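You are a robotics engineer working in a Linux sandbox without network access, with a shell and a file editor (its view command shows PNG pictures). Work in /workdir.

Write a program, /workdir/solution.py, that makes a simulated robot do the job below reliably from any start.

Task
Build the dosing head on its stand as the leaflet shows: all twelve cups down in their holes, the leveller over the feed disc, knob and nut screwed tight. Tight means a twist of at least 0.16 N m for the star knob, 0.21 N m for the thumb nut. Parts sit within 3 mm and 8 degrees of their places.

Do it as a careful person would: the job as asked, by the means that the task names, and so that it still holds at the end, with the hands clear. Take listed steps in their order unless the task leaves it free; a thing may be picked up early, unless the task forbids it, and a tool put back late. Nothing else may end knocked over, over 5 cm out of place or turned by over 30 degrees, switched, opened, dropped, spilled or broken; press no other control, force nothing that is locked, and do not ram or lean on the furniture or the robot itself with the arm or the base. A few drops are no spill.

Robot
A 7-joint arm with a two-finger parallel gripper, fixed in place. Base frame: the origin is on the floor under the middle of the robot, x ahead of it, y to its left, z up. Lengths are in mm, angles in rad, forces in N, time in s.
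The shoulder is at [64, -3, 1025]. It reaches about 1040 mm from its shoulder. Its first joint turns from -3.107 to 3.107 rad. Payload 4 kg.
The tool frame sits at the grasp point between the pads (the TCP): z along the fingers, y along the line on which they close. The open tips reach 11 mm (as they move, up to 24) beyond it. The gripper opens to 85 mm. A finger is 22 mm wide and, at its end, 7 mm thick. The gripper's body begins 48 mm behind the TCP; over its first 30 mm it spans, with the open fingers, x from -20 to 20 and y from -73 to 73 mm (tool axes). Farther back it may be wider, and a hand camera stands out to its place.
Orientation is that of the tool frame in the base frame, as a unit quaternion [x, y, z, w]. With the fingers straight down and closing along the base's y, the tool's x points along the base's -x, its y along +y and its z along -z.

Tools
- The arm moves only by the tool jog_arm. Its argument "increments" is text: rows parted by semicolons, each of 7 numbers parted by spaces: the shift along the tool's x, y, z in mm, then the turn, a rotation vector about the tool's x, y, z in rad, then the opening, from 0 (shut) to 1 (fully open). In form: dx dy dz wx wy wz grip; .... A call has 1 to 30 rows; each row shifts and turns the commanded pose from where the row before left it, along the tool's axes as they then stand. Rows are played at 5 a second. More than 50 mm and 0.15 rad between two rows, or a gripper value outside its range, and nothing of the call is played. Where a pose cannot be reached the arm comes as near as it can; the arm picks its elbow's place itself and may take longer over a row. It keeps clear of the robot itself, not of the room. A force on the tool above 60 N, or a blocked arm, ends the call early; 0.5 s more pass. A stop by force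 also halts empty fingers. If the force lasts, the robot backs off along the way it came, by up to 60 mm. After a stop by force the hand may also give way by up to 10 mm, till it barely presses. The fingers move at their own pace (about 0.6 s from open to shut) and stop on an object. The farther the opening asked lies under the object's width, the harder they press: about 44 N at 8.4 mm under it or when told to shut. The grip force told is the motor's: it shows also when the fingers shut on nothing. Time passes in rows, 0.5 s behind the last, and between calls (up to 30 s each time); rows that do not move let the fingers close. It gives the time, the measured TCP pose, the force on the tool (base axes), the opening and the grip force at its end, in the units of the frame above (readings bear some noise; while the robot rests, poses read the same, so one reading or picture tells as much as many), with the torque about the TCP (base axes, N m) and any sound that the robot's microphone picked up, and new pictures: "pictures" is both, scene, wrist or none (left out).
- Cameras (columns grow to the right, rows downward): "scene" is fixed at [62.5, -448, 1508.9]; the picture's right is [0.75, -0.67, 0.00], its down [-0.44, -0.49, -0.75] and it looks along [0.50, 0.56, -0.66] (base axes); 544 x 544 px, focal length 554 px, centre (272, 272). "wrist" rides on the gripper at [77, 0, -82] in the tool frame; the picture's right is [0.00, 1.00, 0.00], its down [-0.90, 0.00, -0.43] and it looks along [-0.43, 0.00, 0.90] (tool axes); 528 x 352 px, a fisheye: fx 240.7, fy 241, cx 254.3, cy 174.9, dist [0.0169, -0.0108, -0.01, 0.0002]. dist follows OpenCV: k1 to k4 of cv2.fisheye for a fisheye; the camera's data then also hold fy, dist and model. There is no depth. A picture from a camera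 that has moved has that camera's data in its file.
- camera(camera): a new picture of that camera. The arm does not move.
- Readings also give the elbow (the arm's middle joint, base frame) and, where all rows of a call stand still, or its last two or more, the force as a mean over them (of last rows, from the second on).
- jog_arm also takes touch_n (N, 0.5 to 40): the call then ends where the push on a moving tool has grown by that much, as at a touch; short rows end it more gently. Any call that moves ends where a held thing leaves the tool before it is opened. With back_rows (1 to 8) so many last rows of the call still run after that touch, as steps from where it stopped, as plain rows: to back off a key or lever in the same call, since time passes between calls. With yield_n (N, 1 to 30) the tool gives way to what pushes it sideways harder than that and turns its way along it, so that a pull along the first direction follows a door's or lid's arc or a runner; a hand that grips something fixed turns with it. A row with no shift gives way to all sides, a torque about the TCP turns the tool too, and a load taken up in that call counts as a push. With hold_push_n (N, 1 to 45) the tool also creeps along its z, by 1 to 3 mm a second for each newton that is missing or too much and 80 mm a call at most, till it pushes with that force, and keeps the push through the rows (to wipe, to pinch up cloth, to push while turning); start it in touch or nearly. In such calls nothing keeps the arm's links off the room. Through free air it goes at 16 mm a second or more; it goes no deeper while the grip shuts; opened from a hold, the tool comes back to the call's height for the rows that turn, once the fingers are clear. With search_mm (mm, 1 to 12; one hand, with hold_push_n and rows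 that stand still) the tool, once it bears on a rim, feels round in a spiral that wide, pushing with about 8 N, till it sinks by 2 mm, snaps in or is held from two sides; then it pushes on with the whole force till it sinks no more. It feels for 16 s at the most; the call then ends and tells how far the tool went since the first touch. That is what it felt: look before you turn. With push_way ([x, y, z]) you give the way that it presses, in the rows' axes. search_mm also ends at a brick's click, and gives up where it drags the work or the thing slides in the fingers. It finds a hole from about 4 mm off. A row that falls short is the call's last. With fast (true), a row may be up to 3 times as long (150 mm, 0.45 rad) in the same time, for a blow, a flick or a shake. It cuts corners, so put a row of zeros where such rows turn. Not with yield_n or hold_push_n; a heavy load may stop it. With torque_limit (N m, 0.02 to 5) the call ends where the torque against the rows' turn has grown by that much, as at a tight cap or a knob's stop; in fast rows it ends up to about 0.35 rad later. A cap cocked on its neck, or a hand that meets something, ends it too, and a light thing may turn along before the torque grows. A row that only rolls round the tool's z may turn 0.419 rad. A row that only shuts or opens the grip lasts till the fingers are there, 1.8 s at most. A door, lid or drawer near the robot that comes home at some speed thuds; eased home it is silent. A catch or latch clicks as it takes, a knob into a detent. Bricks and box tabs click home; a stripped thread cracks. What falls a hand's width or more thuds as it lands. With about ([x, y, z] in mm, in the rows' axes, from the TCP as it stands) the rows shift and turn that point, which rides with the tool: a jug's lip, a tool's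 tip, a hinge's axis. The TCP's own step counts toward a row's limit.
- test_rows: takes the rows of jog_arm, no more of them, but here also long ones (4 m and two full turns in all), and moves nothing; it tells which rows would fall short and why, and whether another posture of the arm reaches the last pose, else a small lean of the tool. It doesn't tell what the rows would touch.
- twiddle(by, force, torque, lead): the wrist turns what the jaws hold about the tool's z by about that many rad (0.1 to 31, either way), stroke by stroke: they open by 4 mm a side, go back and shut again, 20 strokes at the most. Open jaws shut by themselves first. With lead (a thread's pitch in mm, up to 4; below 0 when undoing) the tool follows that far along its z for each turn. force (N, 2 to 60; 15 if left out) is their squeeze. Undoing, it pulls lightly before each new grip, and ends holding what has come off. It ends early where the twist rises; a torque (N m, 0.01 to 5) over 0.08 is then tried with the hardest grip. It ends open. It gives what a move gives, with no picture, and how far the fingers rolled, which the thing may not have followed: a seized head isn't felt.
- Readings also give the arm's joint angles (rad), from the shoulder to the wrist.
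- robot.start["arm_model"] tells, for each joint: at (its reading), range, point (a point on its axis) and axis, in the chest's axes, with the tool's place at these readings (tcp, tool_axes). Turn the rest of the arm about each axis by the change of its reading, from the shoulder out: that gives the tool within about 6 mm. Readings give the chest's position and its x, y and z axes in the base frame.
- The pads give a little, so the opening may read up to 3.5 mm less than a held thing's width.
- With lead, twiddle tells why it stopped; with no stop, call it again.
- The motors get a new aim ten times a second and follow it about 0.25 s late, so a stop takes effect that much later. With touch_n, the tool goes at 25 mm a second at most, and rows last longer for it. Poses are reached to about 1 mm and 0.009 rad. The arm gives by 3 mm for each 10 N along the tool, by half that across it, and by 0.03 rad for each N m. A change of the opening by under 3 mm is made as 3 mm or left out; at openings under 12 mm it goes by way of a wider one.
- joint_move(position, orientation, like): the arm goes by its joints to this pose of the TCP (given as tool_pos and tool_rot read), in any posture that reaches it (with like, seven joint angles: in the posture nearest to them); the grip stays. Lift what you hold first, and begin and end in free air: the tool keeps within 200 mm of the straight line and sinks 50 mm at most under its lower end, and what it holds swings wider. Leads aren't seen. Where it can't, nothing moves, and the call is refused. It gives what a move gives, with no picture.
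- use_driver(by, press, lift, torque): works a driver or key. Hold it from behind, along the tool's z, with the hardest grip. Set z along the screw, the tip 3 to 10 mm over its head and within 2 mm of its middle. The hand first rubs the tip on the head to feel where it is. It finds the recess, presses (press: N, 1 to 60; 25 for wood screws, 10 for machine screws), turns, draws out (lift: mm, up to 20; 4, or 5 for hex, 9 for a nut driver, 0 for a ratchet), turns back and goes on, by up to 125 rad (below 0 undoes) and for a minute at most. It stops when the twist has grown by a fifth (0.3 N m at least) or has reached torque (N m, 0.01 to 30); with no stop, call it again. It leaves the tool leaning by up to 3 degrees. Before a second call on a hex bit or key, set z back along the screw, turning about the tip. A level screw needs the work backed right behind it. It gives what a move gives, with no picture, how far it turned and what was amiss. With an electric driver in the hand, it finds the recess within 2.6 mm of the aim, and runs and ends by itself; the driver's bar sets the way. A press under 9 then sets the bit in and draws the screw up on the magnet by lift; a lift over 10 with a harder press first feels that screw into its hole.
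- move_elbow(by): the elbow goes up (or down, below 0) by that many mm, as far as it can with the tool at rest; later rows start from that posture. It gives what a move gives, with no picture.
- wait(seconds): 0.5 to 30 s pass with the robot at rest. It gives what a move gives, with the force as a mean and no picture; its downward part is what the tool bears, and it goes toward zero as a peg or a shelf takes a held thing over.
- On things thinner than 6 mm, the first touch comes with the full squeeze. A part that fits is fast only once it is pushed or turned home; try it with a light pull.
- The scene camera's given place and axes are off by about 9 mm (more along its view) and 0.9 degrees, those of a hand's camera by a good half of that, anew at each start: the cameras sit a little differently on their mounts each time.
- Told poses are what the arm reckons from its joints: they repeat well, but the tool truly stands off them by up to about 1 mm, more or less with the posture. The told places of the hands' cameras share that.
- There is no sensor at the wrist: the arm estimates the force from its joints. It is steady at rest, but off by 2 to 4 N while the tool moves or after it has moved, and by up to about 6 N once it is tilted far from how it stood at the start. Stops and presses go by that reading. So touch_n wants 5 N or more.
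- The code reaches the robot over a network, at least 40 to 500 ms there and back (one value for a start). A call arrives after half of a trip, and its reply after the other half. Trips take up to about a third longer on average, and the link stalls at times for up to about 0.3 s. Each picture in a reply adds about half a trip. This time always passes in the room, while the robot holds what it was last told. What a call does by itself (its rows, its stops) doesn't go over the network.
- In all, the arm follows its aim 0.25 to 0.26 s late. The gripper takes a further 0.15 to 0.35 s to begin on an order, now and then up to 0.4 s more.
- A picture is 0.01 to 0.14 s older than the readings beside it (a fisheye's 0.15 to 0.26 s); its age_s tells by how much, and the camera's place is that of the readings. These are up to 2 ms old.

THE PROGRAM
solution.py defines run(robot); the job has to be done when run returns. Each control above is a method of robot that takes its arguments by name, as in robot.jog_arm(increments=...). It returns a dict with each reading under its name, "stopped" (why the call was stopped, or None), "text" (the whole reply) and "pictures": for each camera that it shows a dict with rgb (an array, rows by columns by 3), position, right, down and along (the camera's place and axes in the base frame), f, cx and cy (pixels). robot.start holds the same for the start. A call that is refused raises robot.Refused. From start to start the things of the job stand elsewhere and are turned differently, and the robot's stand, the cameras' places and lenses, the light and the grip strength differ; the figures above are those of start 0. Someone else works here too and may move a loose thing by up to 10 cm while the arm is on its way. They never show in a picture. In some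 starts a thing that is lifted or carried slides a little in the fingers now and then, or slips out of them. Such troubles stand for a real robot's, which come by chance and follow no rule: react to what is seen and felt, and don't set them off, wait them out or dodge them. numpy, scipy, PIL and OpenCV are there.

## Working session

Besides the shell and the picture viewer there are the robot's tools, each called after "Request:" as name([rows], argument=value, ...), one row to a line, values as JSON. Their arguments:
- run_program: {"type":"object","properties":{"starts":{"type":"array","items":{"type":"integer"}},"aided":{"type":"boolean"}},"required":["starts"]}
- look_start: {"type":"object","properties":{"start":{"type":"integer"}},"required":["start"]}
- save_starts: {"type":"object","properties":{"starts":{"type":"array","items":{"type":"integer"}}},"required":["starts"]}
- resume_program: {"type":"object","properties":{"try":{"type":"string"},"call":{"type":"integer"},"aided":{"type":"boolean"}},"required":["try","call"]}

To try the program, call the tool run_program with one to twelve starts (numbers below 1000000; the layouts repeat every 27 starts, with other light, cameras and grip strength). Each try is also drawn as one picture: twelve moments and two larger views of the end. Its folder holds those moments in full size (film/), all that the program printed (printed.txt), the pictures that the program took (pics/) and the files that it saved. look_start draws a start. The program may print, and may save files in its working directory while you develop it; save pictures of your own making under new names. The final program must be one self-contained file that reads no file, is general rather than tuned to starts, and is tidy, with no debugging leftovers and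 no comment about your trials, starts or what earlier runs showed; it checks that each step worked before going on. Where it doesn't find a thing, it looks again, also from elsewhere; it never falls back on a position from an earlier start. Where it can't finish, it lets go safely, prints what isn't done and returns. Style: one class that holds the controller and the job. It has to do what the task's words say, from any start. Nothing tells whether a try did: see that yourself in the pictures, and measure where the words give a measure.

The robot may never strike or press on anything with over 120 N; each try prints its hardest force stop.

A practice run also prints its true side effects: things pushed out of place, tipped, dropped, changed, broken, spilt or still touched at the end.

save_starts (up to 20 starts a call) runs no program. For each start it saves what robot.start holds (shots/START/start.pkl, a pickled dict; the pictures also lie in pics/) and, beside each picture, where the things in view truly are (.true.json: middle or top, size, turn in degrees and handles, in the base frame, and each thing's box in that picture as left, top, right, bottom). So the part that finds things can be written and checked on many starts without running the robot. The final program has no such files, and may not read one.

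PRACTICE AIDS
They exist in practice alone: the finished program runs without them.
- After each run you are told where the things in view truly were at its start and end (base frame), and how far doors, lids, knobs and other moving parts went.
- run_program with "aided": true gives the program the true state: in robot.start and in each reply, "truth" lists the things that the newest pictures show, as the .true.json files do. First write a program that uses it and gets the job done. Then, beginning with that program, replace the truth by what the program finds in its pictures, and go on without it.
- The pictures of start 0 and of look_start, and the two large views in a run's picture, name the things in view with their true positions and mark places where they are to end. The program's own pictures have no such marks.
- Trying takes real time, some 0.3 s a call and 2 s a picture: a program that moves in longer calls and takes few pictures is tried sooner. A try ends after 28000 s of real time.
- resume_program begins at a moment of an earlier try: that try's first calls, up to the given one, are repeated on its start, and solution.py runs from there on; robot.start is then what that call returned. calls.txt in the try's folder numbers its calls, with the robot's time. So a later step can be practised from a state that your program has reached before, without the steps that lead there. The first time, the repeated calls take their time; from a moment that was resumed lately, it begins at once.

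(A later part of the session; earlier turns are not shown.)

```bash
cd /workdir && cat src/d_vision.py
```

```text
# ---------------------------------------------------------------- seeing

MOUNT_SPREAD = (5, 5, 10, 0.01, 0.01, 0.01)     # how far the wrist camera may be off its told pose


def tool_pose(reply):
    return frame(reply['tool_pos'], Rotation.from_quat(reply['tool_rot']).as_rotvec())


def make_view(reply, mount, balance):
    """The wrist picture of a reply, ready for measuring. mount corrects the camera's told pose, balance its colours."""
    picture = reply['pictures']['wrist']
    axes = np.array([picture['right'], picture['down'], picture['along']], float).T
    view = SimpleNamespace(
        told=frame(picture['position'], Rotation.from_matrix(axes).as_rotvec()), tool=tool_pose(reply),
        opening=reply['grip_width'], focal=np.array([picture['f'], picture['fy']]),
        centre=np.array([picture['cx'], picture['cy']]), lens=[*picture['dist'][::-1], 1.0], balance=balance,
        image=cv2.GaussianBlur(picture['rgb'].astype(np.float32), (0, 0), 0.6))
    view.field = edge_field(view.image, 3.0)
    remount(view, mount)
    return view


def remount(view, mount):
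    """Sets the camera's pose and marks the pixels that show the room rather than the hand."""
    view.camera = view.told @ mount
    rows, columns = np.indices(view.image.shape[:2])
    view.clear = (np.hypot(columns - view.centre[0], rows - view.centre[1]) < 0.96 * view.focal[0]).astype(np.float32)
    hand = [apply(view.tool, block_surface(block, 12.0)) for block in hand_blocks(view.opening)[:11]]
    view.clear = cv2.erode(without(view, hand).clear, np.ones((5, 5), np.uint8), borderValue=0)
    view.level = np.median(view.image[view.clear > 0].mean(-1))


def without(view, bodies):
    """The view less the pixels that these convex bodies cover."""
    view = altered(view, clear=view.clear.copy())
    for points in bodies:
        pixels = project(view, points)
        if np.linalg.norm(pixels - view.centre, axis=1).min() < 1.2 * view.focal[0]:
            cv2.fillConvexPoly(view.clear, cv2.convexHull(np.round(pixels).astype(np.int32)), 0)
    return view


def project(view, points, camera=None):
    camera = view.camera if camera is None else camera
    local = (points - camera[:3, 3]) @ camera[:3, :3]
    off_axis = np.hypot(local[..., 0], local[..., 1]) + 1e-9
    angle = np.arctan2(off_axis, local[..., 2])
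    scale = angle * np.polyval(view.lens, np.minimum(angle, 1.1) ** 2) / off_axis
    return local[..., :2] * scale[..., None] * view.focal + view.centre


def sample(image, pixels, method=cv2.INTER_LINEAR):
    flat = pixels.reshape(-1, pixels.shape[-2], 2).astype(np.float32)
    return cv2.remap(image, flat, None, method).reshape(pixels.shape[:-1] + image.shape[2:])


def edge_field(image, noise):
    """For each pixel, twice the angle of its edge's normal, as a vector that is 1 long on clear edges."""
    gx, gy = (cv2.Sobel(image, cv2.CV_32F, *order, scale=1 / 8) for order in ((1, 0), (0, 1)))
    xx, yy, xy = (gx * gx).sum(-1), (gy * gy).sum(-1), (gx * gy).sum(-1)
    return np.stack([xx - yy, 2 * xy], -1) / (xx + yy + noise ** 2)[..., None]


def doubled(tangents):
    """What edge_field shows on edges that run along these unit tangents."""
    x, y = tangents[..., 0], tangents[..., 1]
    return np.stack([y * y - x * x, -2 * x * y], -1)


def tint(rgb):
    """log(red / green) and log(blue / green), which a shadow hardly changes."""
    return np.log((rgb[..., ::2] + 8) / (rgb[..., 1:2] + 8))


def likeness(view, kind, rgb):
    """How well colours of this picture suit the kind, from 0 to 1."""
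    red, blue, spread, darkest, brightest = kind.colour
    light = (rgb.mean(-1) + 8) / (view.level + 8)
    off = ((tint(np.minimum(rgb * view.balance, 255)) - (red, blue)) ** 2).sum(-1) / spread ** 2
    off += (np.log(light / np.clip(light, darkest, brightest)) / 0.15) ** 2
    return np.exp(-0.5 * off)


def white_balance(views, stand):
    """The gains for red, green and blue that make the stand's disc look as grey as it is."""
    tints = np.vstack([tint(sample(view.image, project(view, apply(stand, BASE_DISC.patch)))) for view in views])
    red, blue = np.exp(np.clip(BASE_DISC.colour[:2] - np.median(tints, axis=0), -0.3, 0.3))
    return np.array([red, 1.0, blue]) / min(red, 1.0, blue)


def edge_pixels(view, edges, poses):
    """Pixels and unit tangents of a thing's edges, for one pose or a stack of them."""
    turned = np.swapaxes(poses[..., :3, :3], -1, -2)
    points = edges[:, :3] @ turned + poses[..., None, :3, 3]
    pixels = project(view, points)
    tangents = project(view, points + 0.1 * edges[:, 3:] @ turned) - pixels
    return pixels, tangents / (np.linalg.norm(tangents, axis=-1, keepdims=True) + 1e-12)


def support(views, kind, poses, enough=0.4):
    """How well the pictures' edges bear out each of these poses, from about 0 to 1, if enough of the thing shows."""
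    poses = np.array(poses).reshape(-1, 4, 4)
    total, count = np.zeros(len(poses)), np.zeros(len(poses))
    for view in views:
        edges = outline(kind, poses[len(poses) // 2], view.camera[:3, 3])
        pixels, tangents = edge_pixels(view, edges, poses)
        clear = sample(view.clear, pixels)
        total += ((sample(view.field, pixels) * doubled(tangents)).sum(-1) * clear).sum(1)
        count += np.maximum(clear.sum(1), enough * len(edges))
    return total / count


def nudge(kind, pose, change):
    """The pose shifted and turned in its own axes, about the middle of the thing's top face."""
    return pose @ frame(UP * kind.face + change[:3], change[3:6]) @ frame(-UP * kind.face)


def match_edges(view, kind, pose, reach):
    """Looks across each edge of the thing for the picture's edge: points, pixels, normals and weights."""
    edges = outline(kind, pose, view.camera[:3, 3])
    pixels, tangents = edge_pixels(view, edges, pose)
    normals = tangents[:, ::-1] * (1, -1)
    offsets = np.arange(-reach - 0.75, reach + 0.8, 0.25)
    across = pixels[:, None] + offsets[:, None] * normals[:, None]
    profile = sum(sample(view.image, across + side * tangents[:, None], cv2.INTER_CUBIC) for side in (-1, 0, 1)) / 3
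    slope = np.linalg.norm(profile[:, 4:] - profile[:, :-4], axis=2)
    before, middle, after, offsets = slope[:, :-2], slope[:, 1:-1], slope[:, 2:], offsets[3:-3]
    merit = np.sqrt(middle) * (middle >= before) * (middle > after) * np.exp(-0.7 * (offsets / reach) ** 2)
    best = np.arange(len(edges)), merit.argmax(1)
    vertex = (before - after)[best] / np.minimum((before - 2 * middle + after)[best], -1e-6) / 8
    found = pixels + (offsets[best[1]] + vertex)[:, None] * normals
    weights = np.clip((middle[best] - 3) / 15, 0, 1) * (merit[best] > 0) * (sample(view.clear, pixels) > 0.99)
    return edges[:, :3], found, normals, weights


def fit(views, kind, pose, spread, reaches=(3.5, 2.5, 1.5, 1.5), mount=None):
    """Fits a thing's edges to the pictures and returns its pose.

    spread tells how far the pose may be off along and about its own axes. Given a mount and six more
    numbers for it, the camera's mounting is fitted as well and returned with the pose.
    """
    with_mount = mount is not None
    spread = np.array(spread, float)
    free = np.flatnonzero(spread)
    change = np.zeros(len(spread))

    def errors(change, matches):
        placed = nudge(kind, pose, change)
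        cameras = [view.told @ mount @ frame(change[6:9], change[9:]) if with_mount else None for view in views]
        return np.concatenate([((project(view, apply(placed, points), camera) - found) * normals).sum(1)
                               for view, camera, (points, found, normals, _) in zip(views, cameras, matches)])

    for reach in reaches:
        for view in views if with_mount else ():
            view.camera = view.told @ mount @ frame(change[6:9], change[9:])
        matches = [match_edges(view, kind, nudge(kind, pose, change), reach) for view in views]
        trust = np.concatenate([match[3] for match in matches])
        error = errors(change, matches)
        slopes = np.stack([(errors(change + 0.01 * np.diag(spread)[i], matches) - error) / 0.01 for i in free], 1)
        step, strayed = np.zeros(len(free)), change[free] / spread[free]
        for scale in (reach, reach / 2, reach / 4, reach / 4):
            weighted = slopes.T * trust / (1 + ((error + slopes @ step) / scale) ** 2)
            step = -np.linalg.solve(weighted @ slopes + np.eye(len(free)), weighted @ error + strayed)
        change[free] += step * spread[free]
    pose = nudge(kind, pose, change)
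    return (pose, mount @ frame(change[6:9], change[9:])) if with_mount else pose


def nearest(views, pose, count):
    return sorted(views, key=lambda view: gap(view.camera, pose))[:count]


def best_of(views, kind, poses):
    return poses[int(np.argmax(support(views, kind, poses)))]


def best_near(views, kind, pose):
    """The best of the poses that lie within a few mm of this one, at its height."""
    steps = np.arange(-3, 3.1, 0.75)
    return best_of(views, kind, [shifted(pose, shift) for shift in grid(steps, steps, [0])])


def locate(view, kind, pose):
    """The pose of an upright thing that is known to within a few mm, and how well the picture bears it out."""
    pose = fit([view], kind, best_near([view], kind, pose), upright_spread(kind, 1.0))
    return pose, support([view], kind, pose)[0]


def overhead(views, xs, ys, z, measure):
    """The pictures laid on the level z: the mean of the three layers that measure(view, rgb) gives, and the cover."""
    total, cover = (np.zeros((len(ys), len(xs), depth), np.float32) for depth in (3, 1))
    for view in views:
        eye = view.camera[:3, 3]
        span = 1.15 * (eye[2] - z)
        columns, rows = np.flatnonzero(abs(xs - eye[0]) < span), np.flatnonzero(abs(ys - eye[1]) < span)
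        if min(len(columns), len(rows)) < 8:
            continue
        window = np.s_[rows[0]:rows[-1] + 1, columns[0]:columns[-1] + 1]
        x, y = np.meshgrid(xs[columns], ys[rows])
        pixels = project(view, np.stack([x, y, np.full_like(x, z)], -1))
        weight = sample(view.clear, pixels) * np.maximum(0, 1 - ((x - eye[0]) ** 2 + (y - eye[1]) ** 2) / span ** 2)
        total[window] += measure(view, sample(view.image, pixels)) * weight[..., None]
        cover[window] += weight[..., None]
    return total / (cover + 0.03), cover[..., 0]


def stamp(points, values, cell):
    """A kernel that takes the mean of values times the map, over these points round its middle."""
    half = int(abs(points[:, :2]).max() / cell) + 2
    kernel = np.zeros((2 * half + 1, 2 * half + 1), np.float32)
    index = np.round(points[:, :2] / cell).astype(int) + half
    np.add.at(kernel, (index[:, 1], index[:, 0]), values / len(points))
    return kernel


def candidates(views, kind, low, high, bench, limit, cell=1.5, turns=None):
    """The likeliest upright poses of a kind between two corners of the bench, as (score, pose)."""
    xs, ys = (np.arange(a - kind.radius, b + kind.radius, cell) for a, b in zip(low, high))
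    field = overhead(views, xs, ys, bench + kind.face,
                     lambda view, rgb: np.dstack([edge_field(rgb, 4.0), likeness(view, kind, rgb)]))[0]
    like = field[..., 2]
    edges = kind.edges[kind.edges[:, 2] == kind.face]
    score, yaws = np.zeros_like(like), np.zeros_like(like)
    for yaw in np.arange(*(turns or (0, kind.period)), 4.0 / kind.radius) if kind.period else [0.0]:
        turn = upright((0, 0, 0), yaw)
        points, marks = apply(turn, edges[:, :3]), doubled(apply(turn, edges[:, 3:]))
        shape = sum(cv2.filter2D(field[..., i], -1, stamp(points, marks[:, i], cell)) for i in (0, 1))
        merit = shape * (0.25 + 0.75 * cv2.filter2D(like, -1, stamp(apply(turn, kind.patch), 1.0, cell)))
        yaws[merit > score] = yaw
        score = np.maximum(score, merit)
    rows, columns = np.nonzero((score == cv2.dilate(score, np.ones((15, 15), np.uint8))) & (score > 0.1))
    found = [(float(score[r, c]), upright((xs[c], ys[r], bench), yaws[r, c])) for r, c in zip(rows, columns)]
    return sorted(found, key=lambda item: -item[0])[:limit]


def calibrate(near, far, pose):
    """The stand's pose and, roughly, the camera's mounting, from near views of the stand and farther ones."""
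    pose, mount = fit(near, BASE_DISC, pose, [10, 10, 0, 0, 0, 0, *MOUNT_SPREAD], (16, 10, 6, 3, 2), np.eye(4))
    pose = best_of(near, STAND, [upright(pose[:3, 3], yaw) for yaw in np.arange(0, TURN, 0.01)])
    for view in near + far:
        remount(view, mount)
    return fit(near + far, STAND, pose, [10, 10, 0, 0, 0, 0.05, *MOUNT_SPREAD], (2.5, 2, 1.5, 1.5), mount)


def sight(views, things):
    """Each clear sight of a thing on the bench, as the camera's ray to the middle of its top face."""
    sightings = []
    for view, thing in itertools.product(views, things):
        if thing.kind is thing.kind.part is not LEVELLER and on_bench(thing) and shows(view, thing):
            pose = fit([view], thing.kind, thing.pose, upright_spread(thing.kind), (2.5, 1.5, 1.5))
            if support([view], thing.kind, pose)[0] > 0.55:
                ray = apply(np.linalg.inv(view.camera) @ pose, UP * thing.kind.face)
                sightings.append(SimpleNamespace(told=view.told, ray=ray, thing=thing))
    return sightings


def refine_mount(sightings):
    """The camera's mounting under which all sightings of each thing agree best."""
    told, rays = np.array([s.told for s in sightings]), np.array([s.ray for s in sightings])
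    heights = np.array([BENCH + s.thing.kind.face for s in sightings])
    noise = 0.2 + np.linalg.norm(rays, axis=1) / 600
    shares = np.array([[one.thing is other.thing for one in sightings] for other in sightings]) / noise ** 2
    shares /= shares.sum(1, keepdims=True)

    def errors(change):
        cameras = told @ frame(*(change * MOUNT_SPREAD).reshape(2, 3))
        ways = np.einsum('nij,nj->ni', cameras[:, :3, :3], rays)
        points = cameras[:, :2, 3] + ways[:, :2] * ((heights - cameras[:, 2, 3]) / ways[:, 2])[:, None]
        return np.concatenate([((points - shares @ points) / noise[:, None]).ravel(), change])

    return frame(*(least_squares(errors, np.zeros(6), loss='soft_l1').x * MOUNT_SPREAD).reshape(2, 3))


def detect(views, kinds, low, high, bench, cell=1.5):
    """The upright things of these kinds between two corners of the bench, the surest first."""
    found = [(score + is_disc(kind), kind, pose) for kind, count in kinds for look in kind.looks
             for score, pose in candidates(views, look, low, high, bench, count + 5, cell) if score > 0.42]
    things, counts = [], {kind.name: count for kind, count in kinds}
    for score, kind, pose in sorted(found, key=lambda item: -item[0]):
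        thing = make_thing(kind, pose, score)
        if counts[kind.name] and not any(overlap(thing, other) for other in things):
            counts[kind.name] -= 1
            thing.pose = fit(nearest(views, pose, 5), kind, pose, upright_spread(kind), (2, 1.5, 1.5))
            things.append(thing)
    return things


def unexplained(view, things):
    """The view with only those edges in its field that are too sharp for shadows and belong to none of the things."""
    field = edge_field(view.image, 1.0)
    slope = np.sqrt(sum(cv2.Sobel(view.image, -1, *order, scale=1 / 8) ** 2 for order in ((1, 0), (0, 1))).sum(-1))
    pixels, normals = np.dstack(np.indices(slope.shape)[::-1]), unit(np.arctan2(field[..., 1], field[..., 0]) / 2)
    crest = np.maximum(0, slope - sum(sample(slope, pixels + side * normals[..., :2]) for side in (-2, 2)) / 2)
    field *= (crest ** 2 / (crest ** 2 + 2.0))[..., None]
    explained = np.zeros(slope.shape, np.uint8)
    for thing in things:
        if is_disc(thing.kind):     # it hides what came before it
            rim = project(view, apply(thing.pose, circle(thing.kind.radius - 2, thing.kind.face)[:, :3]))
            cv2.fillConvexPoly(explained, np.round(rim).astype(np.int32), 0)
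        for edges in [outline(thing.kind, thing.pose, view.camera[:3, 3]), *thing.kind.faint]:
            known = np.zeros_like(field)
            pixels, tangents = edge_pixels(view, edges, thing.pose)
            ends = np.round([pixels - 4 * tangents, pixels + 4 * tangents]).astype(int)
            for start, end, mark in zip(*ends, doubled(tangents)):
                cv2.line(known, start, end, mark, 4)
            explained[(field * known).sum(-1) > 0.3 * np.linalg.norm(field, axis=-1)] = 1
    field[explained > 0] = 0
    return altered(view, field=1.3 * cv2.GaussianBlur(field, (0, 0), 0.7))


def liveliness(views, part, points):
    """How much there is to see round each point, in edges and in the part's colour, going by all views of it."""
    total, count = np.zeros(len(points)), np.zeros(len(points))
    for view in views:
        edges, colour = np.linalg.norm(view.field, axis=-1), likeness(view, part, view.image)
        layers = cv2.GaussianBlur(np.dstack([edges * view.clear, colour * view.clear, view.clear]), (0, 0), 7)
        edges, colour, clear = sample(layers, project(view, points)).T
        weight = clear * (np.linalg.norm((points - view.camera[:3, 3])[:, :2], axis=1) < 330)
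        total += weight * np.sqrt(edges * (0.2 * clear + colour)) / (clear + 0.05)
        count += weight
    return total / (count + 0.2)


def stack(kind, yaw, points):
    """Poses that have the middle of the thing's footprint at each of these points."""
    poses = np.repeat([upright((0, 0, 0), yaw) @ frame(-middle_of(kind))], len(points), axis=0)
    poses[:, :3, 3] += points
    return poses


def evidence(views, kind, poses):
    """The support of these poses by all the cues to a fallen part."""
    return sum(weight * support(views, cue, poses, 0.7) for weight, cue in kind.cues or [(1.0, kind)])


def berths(kind, tile):
    """The points of a tile of the relief, at the heights that the lowest point of such a thing may have there."""
    if is_disc(kind):
        return np.vstack([tile[::3] * (1, 1, 0) + UP * (BENCH + height) for height in (0, 12, 26, 44)])
    if kind.slant > 0.5:        # so steep a slant needs a hole in a disc
        return np.vstack([tile[tile[:, 2] > BENCH + 30] - UP * depth for depth in (1, 6, 11, 16)])
    raised = tile[tile[:, 2] > BENCH + 1]
    if kind.slant:
        return np.vstack([raised - 4 * UP, raised + UP, tile * (1, 1, 0) + UP * BENCH]) if len(raised) else raised
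    return np.vstack([tile, raised + 3 * UP])


def resting(views, kinds, tiles):
    """Things of these kinds that the pictures may bear out, resting near any of the points in these tiles."""
    soft = [altered(view, field=cv2.GaussianBlur(view.field, (0, 0), 1.2)) for view in views]
    tries = []
    for kind, tile in itertools.product(kinds, tiles):
        points, step = berths(kind, tile), TURN / 18 if kind.slant else 7 / kind.radius
        for yaw in np.arange(0, kind.period or 0.01, step) if len(points) else ():
            poses = stack(kind, yaw, points)
            scores = evidence(nearest(soft, poses[0], 3), kind, poses)
            tries.append(make_thing(kind, poses[scores.argmax()], scores.max()))
    tries = sorted(tries, key=lambda thing: -thing.score)[:1500]
    things = sorted(tries, key=lambda thing: -thing.score * colouring(views, thing))[:80]
    for thing in things:
        kind, near = thing.kind, nearest(views, thing.pose, 3)
        free = 0.3 if on_bench(thing) and not kind.slant else 1.0
        middle = middle_of(kind) + UP * kind.height / 2
        spread = [1.5, 1.5, 1.5 * free, 0.1 * free, 0.1 * free, 0.1 * bool(kind.period)]
        pose = fit(near, kind, best_near(near, kind, thing.pose), spread, (2.5, 2, 1.5, 1.5))
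        thing.note = round(float(thing.score), 2), round(float(np.arccos(min(pose[2, 2], 1))), 2), float(support(near, thing.kind, pose)[0].round(2))  #DEV
        thing.pose = upright(apply(pose, middle), yaw_of(pose)) @ frame(-middle)
        askew = kind.radius * np.linalg.norm(pose[:2, 2])
        thing.score = evidence(near, kind, pose)[0] * np.exp(-(askew / 8) ** 2) * colouring(views, thing)
        if thing.pose[2, 3] < BENCH + 3:
            thing.pose[2, 3] = BENCH
    return things


def colouring(views, thing):
    """How well the thing's colour shows where it would be, from 0.3 to 1."""
    total = count = 0.0
    points = 0.8 * apply(thing.pose, thing.kind.patch) + 0.2 * centre_of(thing)
    for view in nearest(views, thing.pose, 3):
        pixels = project(view, points)
        clear = sample(view.clear, pixels)
        total += (clear * likeness(view, thing.kind, sample(view.image, pixels))).sum()
        count += clear.sum()
    return 0.3 + 0.7 * total / (count + 3)


def upright_spread(kind, spread=2.0):
    """How a thing that stands upright may be off."""
    return [spread, spread, 0, 0, 0, 0.05 if kind.period else 0]


def overlap(one, other):
    return any(np.hypot(a[0] - b[0], a[1] - b[1]) < a[3] + b[3] - 5 for a in columns_of(one) for b in columns_of(other))


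def shows(view, thing):
    """Whether the thing's top would lie plainly in this view."""
    points = apply(thing.pose, thing.kind.patch)
    steep = gap(view.camera, thing.pose) < 0.8 * (view.camera[2, 3] - points[0, 2])
    return steep and sample(view.clear, project(view, points)).mean() > 0.9
```

```bash
cd /workdir && sed -n 1,480p src/e_job.py
```

```text
# ---------------------------------------------------------------- the controller and the job

class DosingHeadJob:
    """Finds the parts with the wrist camera and fits them one by one. A setback raises RuntimeError."""

    MAP_REACH = 1200        # the height maps have a cell for each mm this far round the shoulder
    TRAVEL_HEIGHT = 136     # over the bench, clear of the stand
    CARRY_HEIGHT = 60       # over the bench, clear of any loose part
    FARTHEST = 960          # from the shoulder, for a thing to be taken
    TWIST = 0.45            # N m, for knob and nut
    THREAD_PITCH = 1.25
    SET_DOWN_DROP = 3.0     # how far over the bench a part may be let go
    SURE = 0.38             # the score at which the search for a fallen part ends
    LEANS = sorted(np.arange(-7, 12) / 10, key=abs)

    def __init__(self, robot):
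        self.robot = robot
        self.reply = robot.start
        self.aim, self.doubt = tool_pose(robot.start), 1.0
        self.opening = FULL_OPENING
        joints = np.array(robot.start['arm_model']['point'])
        self.shoulder = np.array(robot.start['chest position']) + (joints[0, 0], joints[0, 1], joints[1, 2])
        self.bench_middle = self.shoulder * (1, 1, 0) + (480, 150, BENCH)       # of what the sweeps cover
        self.mount, self.balance = np.eye(4), np.ones(3)
        self.stand = self.leaflet = self.work_area = None
        self.loose, self.built = [], []
        self.held = None
        self.lost = []          # (part, where it was last, the kinds as which it may have come to rest)
        self.letdowns = []      # (place, tool pose) where a thing was not as expected, since the last part was fitted
        self.sightings, self.axes = [], []
        self.steps, self.given_up = list(STEPS), False

    # ------------------------------------------------------------ moving

    @property
    def tool(self):
        return tool_pose(self.reply)

    def take(self, reply, aim=None, way=0.0):
        """Keeps a reply, and weighs its pose against the commanded one, from which the next rows count."""
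        self.reply = reply
        if aim is None or reply['stopped']:
            self.aim, self.doubt = self.tool, 1.0
            return
        doubt = self.doubt + 0.02 + (0.003 * way) ** 2
        off = np.linalg.inv(aim) @ self.tool
        gain = doubt / (doubt + 0.15) if np.linalg.norm(off[:3, 3]) < 3 else 1.0
        self.aim = aim @ frame(gain * off[:3, 3], gain * Rotation.from_matrix(off[:3, :3]).as_rotvec())
        self.doubt = doubt * (1 - gain)

    def follow(self, path, still=0, pictures='none', **options):
        """Takes the tool through these poses in straight lines. Returns False if it was stopped."""
        poses = [self.aim]
        for goal in path:
            start = poses[-1]
            step = np.linalg.inv(start) @ goal
            shift, turn = step[:3, 3], Rotation.from_matrix(step[:3, :3]).as_rotvec()
            count = int(max(np.linalg.norm(shift) / 45, np.linalg.norm(turn) / 0.135)) + 1
            poses += [start @ frame(shift * i / count, turn * i / count) for i in range(1, count + 1)]
        poses += [poses[-1]] * still
        grip = self.opening / FULL_OPENING
        for first in range(0, len(poses) - 1, 30):
            part = poses[first:first + 31]
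            steps = [np.linalg.inv(a) @ b for a, b in zip(part, part[1:])]
            rows = [[*s[:3, 3], *Rotation.from_matrix(s[:3, :3]).as_rotvec(), grip] for s in steps]
            text = '; '.join(' '.join(f'{value:.5f}' for value in row) for row in rows)
            last = first + 31 >= len(poses)
            reply = self.robot.jog_arm(increments=text, pictures=pictures if last else 'none', **options)
            self.take(reply, part[-1], sum(np.linalg.norm(s[:3, 3]) for s in steps))
            self.check_grip()
            if reply['stopped']:
                return False
        return True

    def move(self, path, **options):
        """A move that has to arrive."""
        for rest, allowed in ((path, 3), (path[-1:], 8)):
            if not self.follow(rest, **options):
                break
            if np.linalg.norm(self.tool[:3, 3] - path[-1][:3, 3]) < allowed:
                return
        raise RuntimeError(f'the arm did not arrive ({self.reply["stopped"]})')

    def lower(self, goal, touch=7):
        """Goes down to the goal or to a touch. Returns how far above the goal the tool stays."""
        for _ in range(2):
            before = self.tool[2, 3]
            if self.follow([goal], touch_n=touch) or before - self.tool[2, 3] < 2 or self.tool[2, 3] - goal[2, 3] < 2.5:
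                break
        return self.tool[2, 3] - goal[2, 3]

    def set_opening(self, opening, **options):
        self.opening = float(np.clip(opening, 0, FULL_OPENING))
        self.follow([], still=3, **options)

    def check_grip(self):
        if self.held and self.reply['grip_width'] < self.held.grip.width - 8:
            kind, self.held = self.held.kind, None
            self.lost.append((kind.part, self.tool[:3, 3], rests_of(kind.part)))
            raise RuntimeError(f'the {kind.part.name} slipped out of the fingers')

    def look(self):
        """A wrist picture. As it is older than its readings, the arm first comes to rest."""
        self.take(self.robot.wait(seconds=0.5), self.aim)
        self.check_grip()
        pictures = self.robot.camera(camera='wrist')['pictures']
        return make_view({**self.reply, 'pictures': pictures}, self.mount, self.balance)

    def cloud(self):
        """Points of the hand and of what it holds, in the tool frame."""
        if not self.held:
            return hand_cloud(max(self.opening, self.reply['grip_width']))
        body = np.vstack([body_points(self.held.kind) * (share, share, 1) for share in (1.0, 0.72, 0.45)])
        return np.vstack([hand_cloud(self.held.grip.width), apply(self.held.pose, body)])

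    @staticmethod
    def aloft(tools, cloud, height=TRAVEL_HEIGHT):
        """Tool poses raised until the whole cloud is that high over the bench."""
        tools = np.array(tools)
        lowest = (tools[..., 2, :3] @ cloud.T).min(-1) + tools[..., 2, 3]
        tools[..., 2, 3] += np.maximum(0, BENCH + height - lowest)
        return tools

    def rise(self, goal):
        if goal[2, 3] > self.aim[2, 3] + 3:
            self.move([goal])

    def route(self, ends, inward, easing):
        """Poses from one end to the other. Midway the wrist is drawn inward and the lean is eased."""
        wrists, tilts = wrist_of(ends) - self.shoulder, np.array([tilt_of(end) for end in ends])
        headings = np.array([heading_of(frame(turn=-tilt) @ end) for tilt, end in zip(tilts, ends)])
        untwisted = np.arctan2(wrists[:, 1], wrists[:, 0]) + (self.reply['joint angles'][6], 0.0)
        headings = untwisted + wrap(headings - untwisted)
        turning = np.hypot(headings[1] - headings[0], np.linalg.norm(tilts[1] - tilts[0]))
        count = int(max(np.linalg.norm(wrists[1] - wrists[0]) / 38, turning / 0.11)) + 1
        innermost = min(380, *np.linalg.norm(wrists[:, :2], axis=1))
        path = []
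        for share in np.arange(count + 1) / count:
            blend, middle = np.array([1 - share, share]), np.sin(np.pi * share)
            wrist = blend @ wrists
            radius = np.linalg.norm(wrist[:2])
            wrist[:2] *= max(innermost, radius - inward * middle) / radius
            tool = frame(turn=blend @ tilts * (1 - easing * middle)) @ attitude(blend @ headings, 0)
            path.append(shifted(tool, self.shoulder + wrist + HAND_LENGTH * tool[:3, 2]))
        return path

    def travel(self, goal):
        """Rises, and goes to the goal or to the pose over it, by a way that clears all that stands on the bench."""
        cloud, relief = self.cloud(), self.relief(12)
        height = self.CARRY_HEIGHT if self.held else self.TRAVEL_HEIGHT
        routes = []
        for inward, easing in grid((0, 50, 110, 190), (0, 0.6)):
            path = self.aloft(self.route(self.aloft([self.aim, goal], cloud, height), inward, easing), cloud, height)
            needed = path[:, 2, 3] + 18 - self.headroom(relief, path, cloud).min(-1)
            apart = abs(np.subtract.outer(range(len(path)), range(len(path))))
            lifts = np.maximum(0, (needed - 24 * np.maximum(0, apart - 1)).max(1) - path[:, 2, 3])
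            path[:, 2, 3] += lifts
            cost = strain(self.shoulder, path).mean() + lifts.mean() / 100 + inward / 100 + easing
            if self.held:
                cost += max(0, -min(self.depth_in_area(tool[:3, 3]) for tool in path)) / 10
            routes.append((cost, path))
        cost, path = min(routes, key=lambda item: item[0])
        if self.held: log('route', round(cost, 1), (path - self.aim)[:, 2, 3].round())  #DEV
        self.rise(path[0])
        self.move(path[1:])

    def unwind(self):
        """Takes the arm, by its joints, into the posture with the elbow up and the wrist untwisted."""
        self.rise(self.aloft(self.aim, self.cloud()))
        for radius, height, turn in grid((420, 500), (360, 440), (0, 0.4, -0.4)):
            bearing = self.bearing(self.tool[:3, 3]) + turn
            position = self.shoulder * (1, 1, 0) + radius * unit(bearing) + UP * (BENCH + height)
            orientation = Rotation.from_matrix(attitude(bearing, 0)[:3, :3]).as_quat()
            try:
                self.take(self.robot.joint_move(position=position.tolist(), orientation=orientation.tolist(),
                                                like=[bearing, 0.3, 0.0, 1.4, 0.0, 1.4, 0.0]))
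            except self.robot.Refused as refusal:
                log('refused', refusal)  #DEV
                continue
            log('unwound', self.reply['tool_pos'], self.reply['joint angles'])  #DEV
            if abs(self.reply['joint angles'][2]) < 0.8:
                return
        raise RuntimeError('the arm could not be brought into its working posture')

    # ------------------------------------------------------------ the map of the bench

    def relief(self, margin, but=None, leaflet=True):
        """A height map of all that is known to stand on the bench, each thing widened by the margin."""
        heights = np.full((2 * self.MAP_REACH,) * 2, BENCH, np.float32)
        corner = self.shoulder[:2] - self.MAP_REACH

        def slab(pose, x0, x1, half_width, top):
            corners = [(x0 - margin, half_width + margin, 0), (x1 + margin, half_width + margin, 0)]
            corners = np.array(corners + [(x, -y, 0) for x, y, _ in corners[::-1]])
            cv2.fillConvexPoly(heights, np.round(apply(pose, corners)[:, :2] - corner).astype(np.int32), BENCH + top)

        things = [t for t in [self.stand] + self.built + self.loose if t and t is not but]
        columns = [column for thing in things for column in columns_of(thing)]
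        if self.stand:
            slab(self.stand.pose, PLATE[1][0], *PLATE[0], 10)
            columns += [(x, y, 0, 4.5, BENCH + 13) for x, y, _ in apply(self.stand.pose, np.array(SCREWS))]
        if but:
            columns += [c for c, own in zip(columns_of(but), but.kind.bulk) if own[3] < but.kind.height]
        for x, y, inner, outer, top in sorted(columns, key=lambda column: column[4]):
            centre = tuple(int(round(c)) for c in (x, y) - corner)
            radius, band = ((inner + outer) / 2, int(outer - inner + 2 * margin)) if inner else (outer + margin, -1)
            cv2.circle(heights, centre, int(round(radius)), float(top), band)
        if leaflet and self.leaflet is not None:
            for share in np.arange(0.03, 1.0, 0.03):
                slab(self.leaflet, (share - 0.03) * LEAFLET_DEPTH, LEAFLET_DEPTH + 60, LEAFLET_WIDTH / 2 + 8,
                     share * LEAFLET_HEIGHT)
        return heights

    def headroom(self, relief, tools, cloud):
        """For each tool pose, how far each point of the cloud is above the relief."""
        points = cloud @ np.swapaxes(tools[..., :3, :3], -1, -2) + tools[..., None, :3, 3]
        cells = np.clip(points[..., :2] - self.shoulder[:2] + self.MAP_REACH + 0.5, 0, len(relief) - 1).astype(int)
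        return points[..., 2] - relief[cells[..., 1], cells[..., 0]]

    def depth_in_area(self, point):
        """How far a point lies within the part of the bench on which the things were laid out."""
        return cv2.pointPolygonTest(self.work_area, (point[0], point[1]), True)

    def screened(self, view, things, widest=100):
        """The view less the leaflet and less these things, as far as they are not wider than this radius."""
        bodies = [drum(x, y, outer + 1.5, thing.pose[2, 3], top)
                  for thing in things for x, y, _, outer, top in columns_of(thing) if outer < widest]
        if self.leaflet is not None:
            for up, along in grid(range(8), range(12)):
                share, y = (grid((up, up + 1), (along, along + 1)) / (8, 12)).T
                bodies.append(apply(self.leaflet, np.stack(
                    [share * LEAFLET_DEPTH - 2, (y - 0.5) * (LEAFLET_WIDTH + 26), share * LEAFLET_HEIGHT], 1)))
        return without(view, bodies)

    def view_on(self, view, thing):
        """The view less all that is higher than the thing, and so may hide it."""
        level = thing.pose[2, 3] + thing.kind.height
        columns = [column for other in [self.stand] + self.built + self.loose for column in columns_of(other)]
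        return without(view, [drum(x, y, outer + 1, level, top) for x, y, _, outer, top in columns if top > level + 8])

    def update_map(self, views, middle, reach, cell=1.5):
        """Brings the list of loose things up to date within reach of a point."""
        plate = apply(self.stand.pose, polygon(PLATE, 10, 20.0)[:, :3])
        views = [without(self.screened(view, [self.stand] + self.built), [plate]) for view in views]
        wanted = [(kind, sum(step.kind is kind for step in self.steps)) for kind, _ in COUNTS]
        seen = detect(views, [w for w in wanted if w[1]], middle[:2] - reach, middle[:2] + reach, BENCH, cell)
        log('seen', [(t.kind.name, t.pose[:2, 3].round(1).tolist(), round(t.score, 2)) for t in seen])  #DEV
        for thing in [thing for thing in self.loose if thing.kind is thing.kind.part and on_bench(thing)]:
            same = [s for s in seen if s.kind is thing.kind and gap(s.pose, thing.pose) < 10]
            showing = [view for view in views if shows(view, thing)]
            if same:
                seen = [s for s in seen if s is not same[0]]
                if showing or gap(thing.pose, frame(middle)) < 10:
                    thing.pose, thing.score = same[0].pose, max(thing.score, same[0].score)
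            elif showing and abs(thing.pose[:2, 3] - middle[:2]).max() < reach:
                if max(locate(view, thing.kind, thing.pose)[1] for view in showing) < 0.45:
                    self.forget(thing)
        self.loose += [s for s in seen if not any(overlap(s, thing) for thing in self.loose)]

    def learn_mount(self, views, things):
        """Refines the camera's mounting by what these views show of these things."""
        self.sightings += sight(views, things)
        if len(self.sightings) > 20:
            self.mount = refine_mount(self.sightings)
            for view in views:
                remount(view, self.mount)

    def forget(self, thing, rests=()):
        log('forget', thing.kind.name, thing.pose[:2, 3].round())  #DEV
        self.loose = [other for other in self.loose if other is not thing]
        self.lost.append((thing.kind.part, centre_of(thing), rests))
        self.letdowns.append((centre_of(thing), self.tool))

    def tried(self, thing):
        """The tool poses that came to nothing at the place of this thing."""
        return [tool for place, tool in self.letdowns if np.linalg.norm(centre_of(thing) - place) < 15]

    def credence(self, thing):
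        """How likely a find is at its place: not at all inside another thing, and less where one came to nothing."""
        centre = centre_of(thing)
        columns = [column for other in self.loose + [self.stand] for column in columns_of(other) if column[3] < 40]
        if any(np.linalg.norm(centre[:2] - column[:2]) < column[3] + 6 and centre[2] < column[4] for column in columns):
            return 0.0
        return 0.75 ** len(self.tried(thing)) * (1 - 0.15 * (self.depth_in_area(centre) < -50))

    def suspects(self, views, rests, middle, reach):
        """The unknown things of these kinds that may rest within reach of a point: one a place, the likeliest first."""
        part, step, small = rests[0].part, self.steps[0], [self.stand] + self.loose
        large = [self.stand] + self.built + [thing for thing in self.loose if is_disc(thing.kind)]
        views = [unexplained(self.screened(view, small, 40), large) for view in views]
        coarse, fine = np.arange(-reach, reach + 1, 24), np.arange(-10.5, 11, 3)
        tiles = middle + grid(coarse, coarse, [0])[:, None] + grid(fine, fine, [0])
        tiles[..., 2] -= self.headroom(self.relief(0, leaflet=False), np.eye(4), tiles)
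        centres = np.median(tiles, axis=1)
        order = np.argsort(-liveliness(views, part, centres + 14 * UP))
        zones = np.where(centres[:, 2] > BENCH + 1, 2, [self.depth_in_area(centre) > -50 for centre in centres])
        order = order[np.linalg.norm((centres[order] - self.shoulder)[:, :2], axis=1) < self.FARTHEST]
        tiles = [tiles[i] for zone, count in enumerate((15, 25, 45)) for i in order[zones[order] == zone][:count]]
        things = resting(views, rests, tiles)
        for thing in things:
            thing.score *= self.credence(thing)
        shafts = [home[:3, 3] + grid([0], [0], range(step.entry - step.foot)) for home in self.homes(step)
                  if step.kind is part and gap(home, frame(middle)) < reach + 12]
        found = []
        for thing in sorted(things + resting(views, [part], shafts), key=lambda thing: -thing.score):
            if all(np.linalg.norm(centre_of(thing) - centre_of(other)) > 30 for other in found):
                found.append(thing)
        log('suspects', reach, [(t.kind.name, t.pose[:3, 3].round().tolist(), round(float(t.score), 2), t.note) for t in found[:3]], found and truth_of(self, part, found[0].pose @ found[0].kind.body))  #DEV
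        return found

    def examine(self, rests, points, least):
        """Looks closely at point after point for a fallen part, and adds the best find to the map if it is this sure.

        A part that fell right into its place counts as fitted.
        """
        finds, step, turns = [], self.steps[0], np.array([0.0, 1.5, -1.5]) + 0.4 * np.sin(2.0 * len(self.letdowns))
        for point in points:
            views = [self.look_closely(point, turn) for turn in turns]
            finds += self.suspects(views, rests, point, 24)[:1]
            if finds and finds[-1].score > self.SURE:
                break
        thing = max(finds, key=lambda find: find.score, default=None)
        if thing is None or thing.score < least:
            return False
        homes = [home for home in self.homes(step) if np.linalg.norm((thing.pose - home)[:3, 3]) < 3]
        if thing.kind is step.kind and homes:
            self.tick_off(make_thing(step.kind, homes[0]))
            raise RuntimeError(f'the {step.kind.name} fell into its place')
        self.loose.append(make_thing(thing.kind, thing.pose))
        return True

    def search(self, views, rests, middle, reach):
        """Follows up what these views suggest of a fallen part."""
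        suspects = [thing for thing in self.suspects(views, rests, middle, reach)[:3] if thing.score > 0.15]
        self.examine(rests, [centre_of(thing) for thing in suspects], 0.23)

    def bearing(self, point):
        return np.arctan2(point[1] - self.shoulder[1], point[0] - self.shoulder[0])

    def eye_at(self, point, heading, lean):
        """The tool pose that puts the camera at this point."""
        camera = np.linalg.inv(tool_pose(self.robot.start)) @ frame(self.robot.start['pictures']['wrist']['position'])
        return shifted(attitude(heading, lean) @ frame(-camera[:3, 3]), point)

    def look_from(self, tool):
        self.travel(tool)
        return self.look()

    def sweep(self, shift=0.0):
        """Pictures of all the bench within reach, from two arcs round the robot."""
        self.opening = FULL_OPENING
        arcs = [(450, 320, 0.1, np.arange(1.2, -0.9, -0.4)), (690, 330, 0.4, np.arange(-0.65, 1.2, 0.35))]
        tools = [self.eye_at(self.shoulder * (1, 1, 0) + radius * unit(bearing) + UP * (BENCH + height), bearing, lean)
                 for radius, height, lean, bearings in arcs for bearing in bearings + shift]
        relief = self.relief(15)
        return [self.look_from(tool) for tool in tools if self.headroom(relief, tool, self.cloud()).min() > 10]

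    def find_stand(self):
        """Pictures of the bench, and the rough place of the stand. The camera's height is not yet well known."""
        views, middle = [], self.bench_middle[:2]
        for shift in (0.0, 0.18):
            views += self.sweep(shift)
            found = [item for height in (-30, -20, -10, 0, 10)
                     for item in candidates(views, BASE_DISC, middle - 700, middle + 700, BENCH + height, 1, cell=3.0)]
            score, rough = max(found, key=lambda item: item[0], default=(0, None))
            log('stand', [round(item[0], 2) for item in found])  #DEV
            if score > 0.35:
                return views, upright((*rough[:2, 3], BENCH))
        raise RuntimeError('the stand was not found')

    def survey(self):
        """Finds the stand, the leaflet and the parts, and measures the camera's mounting and colours on the way."""
        self.unwind()
        views, rough = self.find_stand()
        bearing = self.bearing(rough[:3, 3])
        near = []
        for turn, lean, aside, height in ((0, 0.44, 0, 270), (1.5, 0, 80, 260), (2.4, 0, 50, 260), (-1.5, 0, 80, 260)):
            point = rough[:3, 3] + aside * unit(bearing + turn) + UP * height
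            near.append(self.look_from(self.eye_at(point, bearing + turn, lean)))
        pose, self.mount = calibrate(near, [view for view in views if gap(view.camera, rough) < 350], rough)
        log('calibrated', pose[:3, 3], yaw_of(pose), self.mount[:3, 3], support(near, STAND, pose))  #DEV
        if support(near, STAND, pose)[0] < 0.4:
            raise RuntimeError('the stand could not be measured')
        self.stand, self.balance = make_thing(STAND, pose), white_balance(near, pose)
        views += near
        for view in views:
            view.balance = self.balance
            remount(view, self.mount)
        behind = pose[:2, 3] + 170 * unit(bearing)[:2]
        found = candidates(views, LEAFLET_FOOT, behind - 200, behind + 200, BENCH, 1, 3.0, (bearing - 1, bearing + 1))
        log('leaflet', [(s, p[:2, 3], np.degrees(yaw_of(p))) for s, p in found])  #DEV
        self.leaflet = found[0][1] if found and found[0][0] > 0.3 else None
        self.update_map(views, self.bench_middle, 700, cell=2.0)
        self.learn_mount(views, self.loose)
        self.stand.pose = fit(near, STAND, pose, upright_spread(STAND)[:5] + [0.01])
        log('mount', len(self.sightings), self.mount[:3, 3], self.stand.pose[:2, 3], self.balance)  #DEV
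        self.work_area = cv2.convexHull(np.array([t.pose[:2, 3] for t in self.loose + [self.stand]], np.float32))

    def vantage(self, point, turn=0.0, distance=280):
        """An easy tool pose from which the camera has this point well in view, clear of whatever may have fallen."""
        bearing, cloud = self.bearing(point), hand_cloud(FULL_OPENING)
        choices = grid(np.arange(-2.2, 2.3, 0.2), np.arange(0, 0.8, 0.1), (0, 0.18, 0.36, 0.54))
        ways = [(0.36 - 0.7 * lean) * unit(bearing + side) - back * unit(bearing) + UP for side, lean, back in choices]
        tools = np.array([self.eye_at(point + distance * way, bearing + side, lean)
                          for way, (side, lean, _) in zip(ways, choices)])
        lifts = np.maximum(0, self.CARRY_HEIGHT - self.headroom(self.relief(20), tools, cloud[::3]).min(-1))
        tools[:, 2, 3] += lifts
        costs = strain(self.shoulder, tools) + 2 * abs(choices[:, 0] - turn) + 9 * choices[:, 2] + lifts / 60
        return tools[costs.argmin()]

    def look_closely(self, point, turn):
        tool = self.vantage(point, turn, 130)
        self.travel(tool)
        self.lower(tool)
        return self.look()

    def known(self, part):
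        """The loose things that are taken for this part, the surest first, and how many of them are still needed."""
        things = sorted((thing for thing in self.loose if thing.kind.part is part), key=lambda thing: -thing.score)
        return things, sum(step.kind is part for step in self.steps)

    def short_of(self, part):
        things, needed = self.known(part)
        return len(things) < needed

    def seek(self, part, spot, rests):
        """Looks from side after side round the last place of a part that was moved or, given its rests, has fallen."""
        self.opening = FULL_OPENING
        spot, views = np.array([*spot[:2], BENCH]), []
        if rests and self.examine(rests, [spot], self.SURE):
            return
        for turn in (0.0, 1.6, -1.6):
            if not rests and not self.short_of(part):
                return
            views.append(self.look_from(self.vantage(spot, turn)))
            if not rests:
                self.update_map(views, spot, 220)
        if rests or self.short_of(part):
            self.search(views, rests or rests_of(part), spot, 264)
            self.update_map(views, spot, 220)

    def find(self, part):
        """The thing to take next as this part. Lost things are looked for first; if none is known, everywhere."""
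        middle, stand = self.bench_middle, self.stand.pose[:3, 3]
        for shift in (0.0, 0.18, None):
            while self.lost:
                self.seek(*self.lost.pop())
            things, needed = self.known(part)
            if len(things) >= needed or (things and shift is None):
                return max(things[:needed], key=lambda thing: (
                    thing.kind is not part, not on_bench(thing), gap(thing.pose, frame(self.shoulder))))
            if shift is not None:
                views = self.sweep(shift)
                self.update_map(views, middle, 700, cell=2.0)
                if self.short_of(part):
                    views += [self.look_from(self.vantage(stand, turn + 2 * shift)) for turn in (0.0, 1.6, -1.6)]
                    self.search(views, rests_of(part), middle, 696)
        raise RuntimeError(f'no {part.name} was found')

    # ------------------------------------------------------------ choosing how to hold

    def latest(self, kind):
        return [thing for thing in self.built if thing.kind is kind][-1]

    def homes(self, step):
        """The poses at which the step's part may end."""
        stand = self.stand.pose
        if step.place == 'spindle':
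            yaw = yaw_of(stand)
            if step.kind is FEED_DISC:
                yaw += 0.7 * wrap(yaw_of(self.latest(CUP_DISC).pose) - yaw, TURN / 6)
            return [upright(stand[:3, 3] + UP * step.foot, yaw)]
        if step.place == 'post':
            post = stand @ frame((POST_OFFSET, 0, 0)) if step.kind is SLEEVE else self.latest(SLEEVE).pose
            return [upright((*post[:2, 3], BENCH + step.foot), yaw_of(stand))]
        centres = apply(self.latest(step.place).pose, HOLE_PITCH * unit(SIXTHS + TURN / 12))
        poses = [upright((x, y, BENCH + step.foot)) for x, y, _ in centres]
        return [p for p in poses if not any(t.kind is step.kind and gap(t.pose, p) < 15 for t in self.built)]
```

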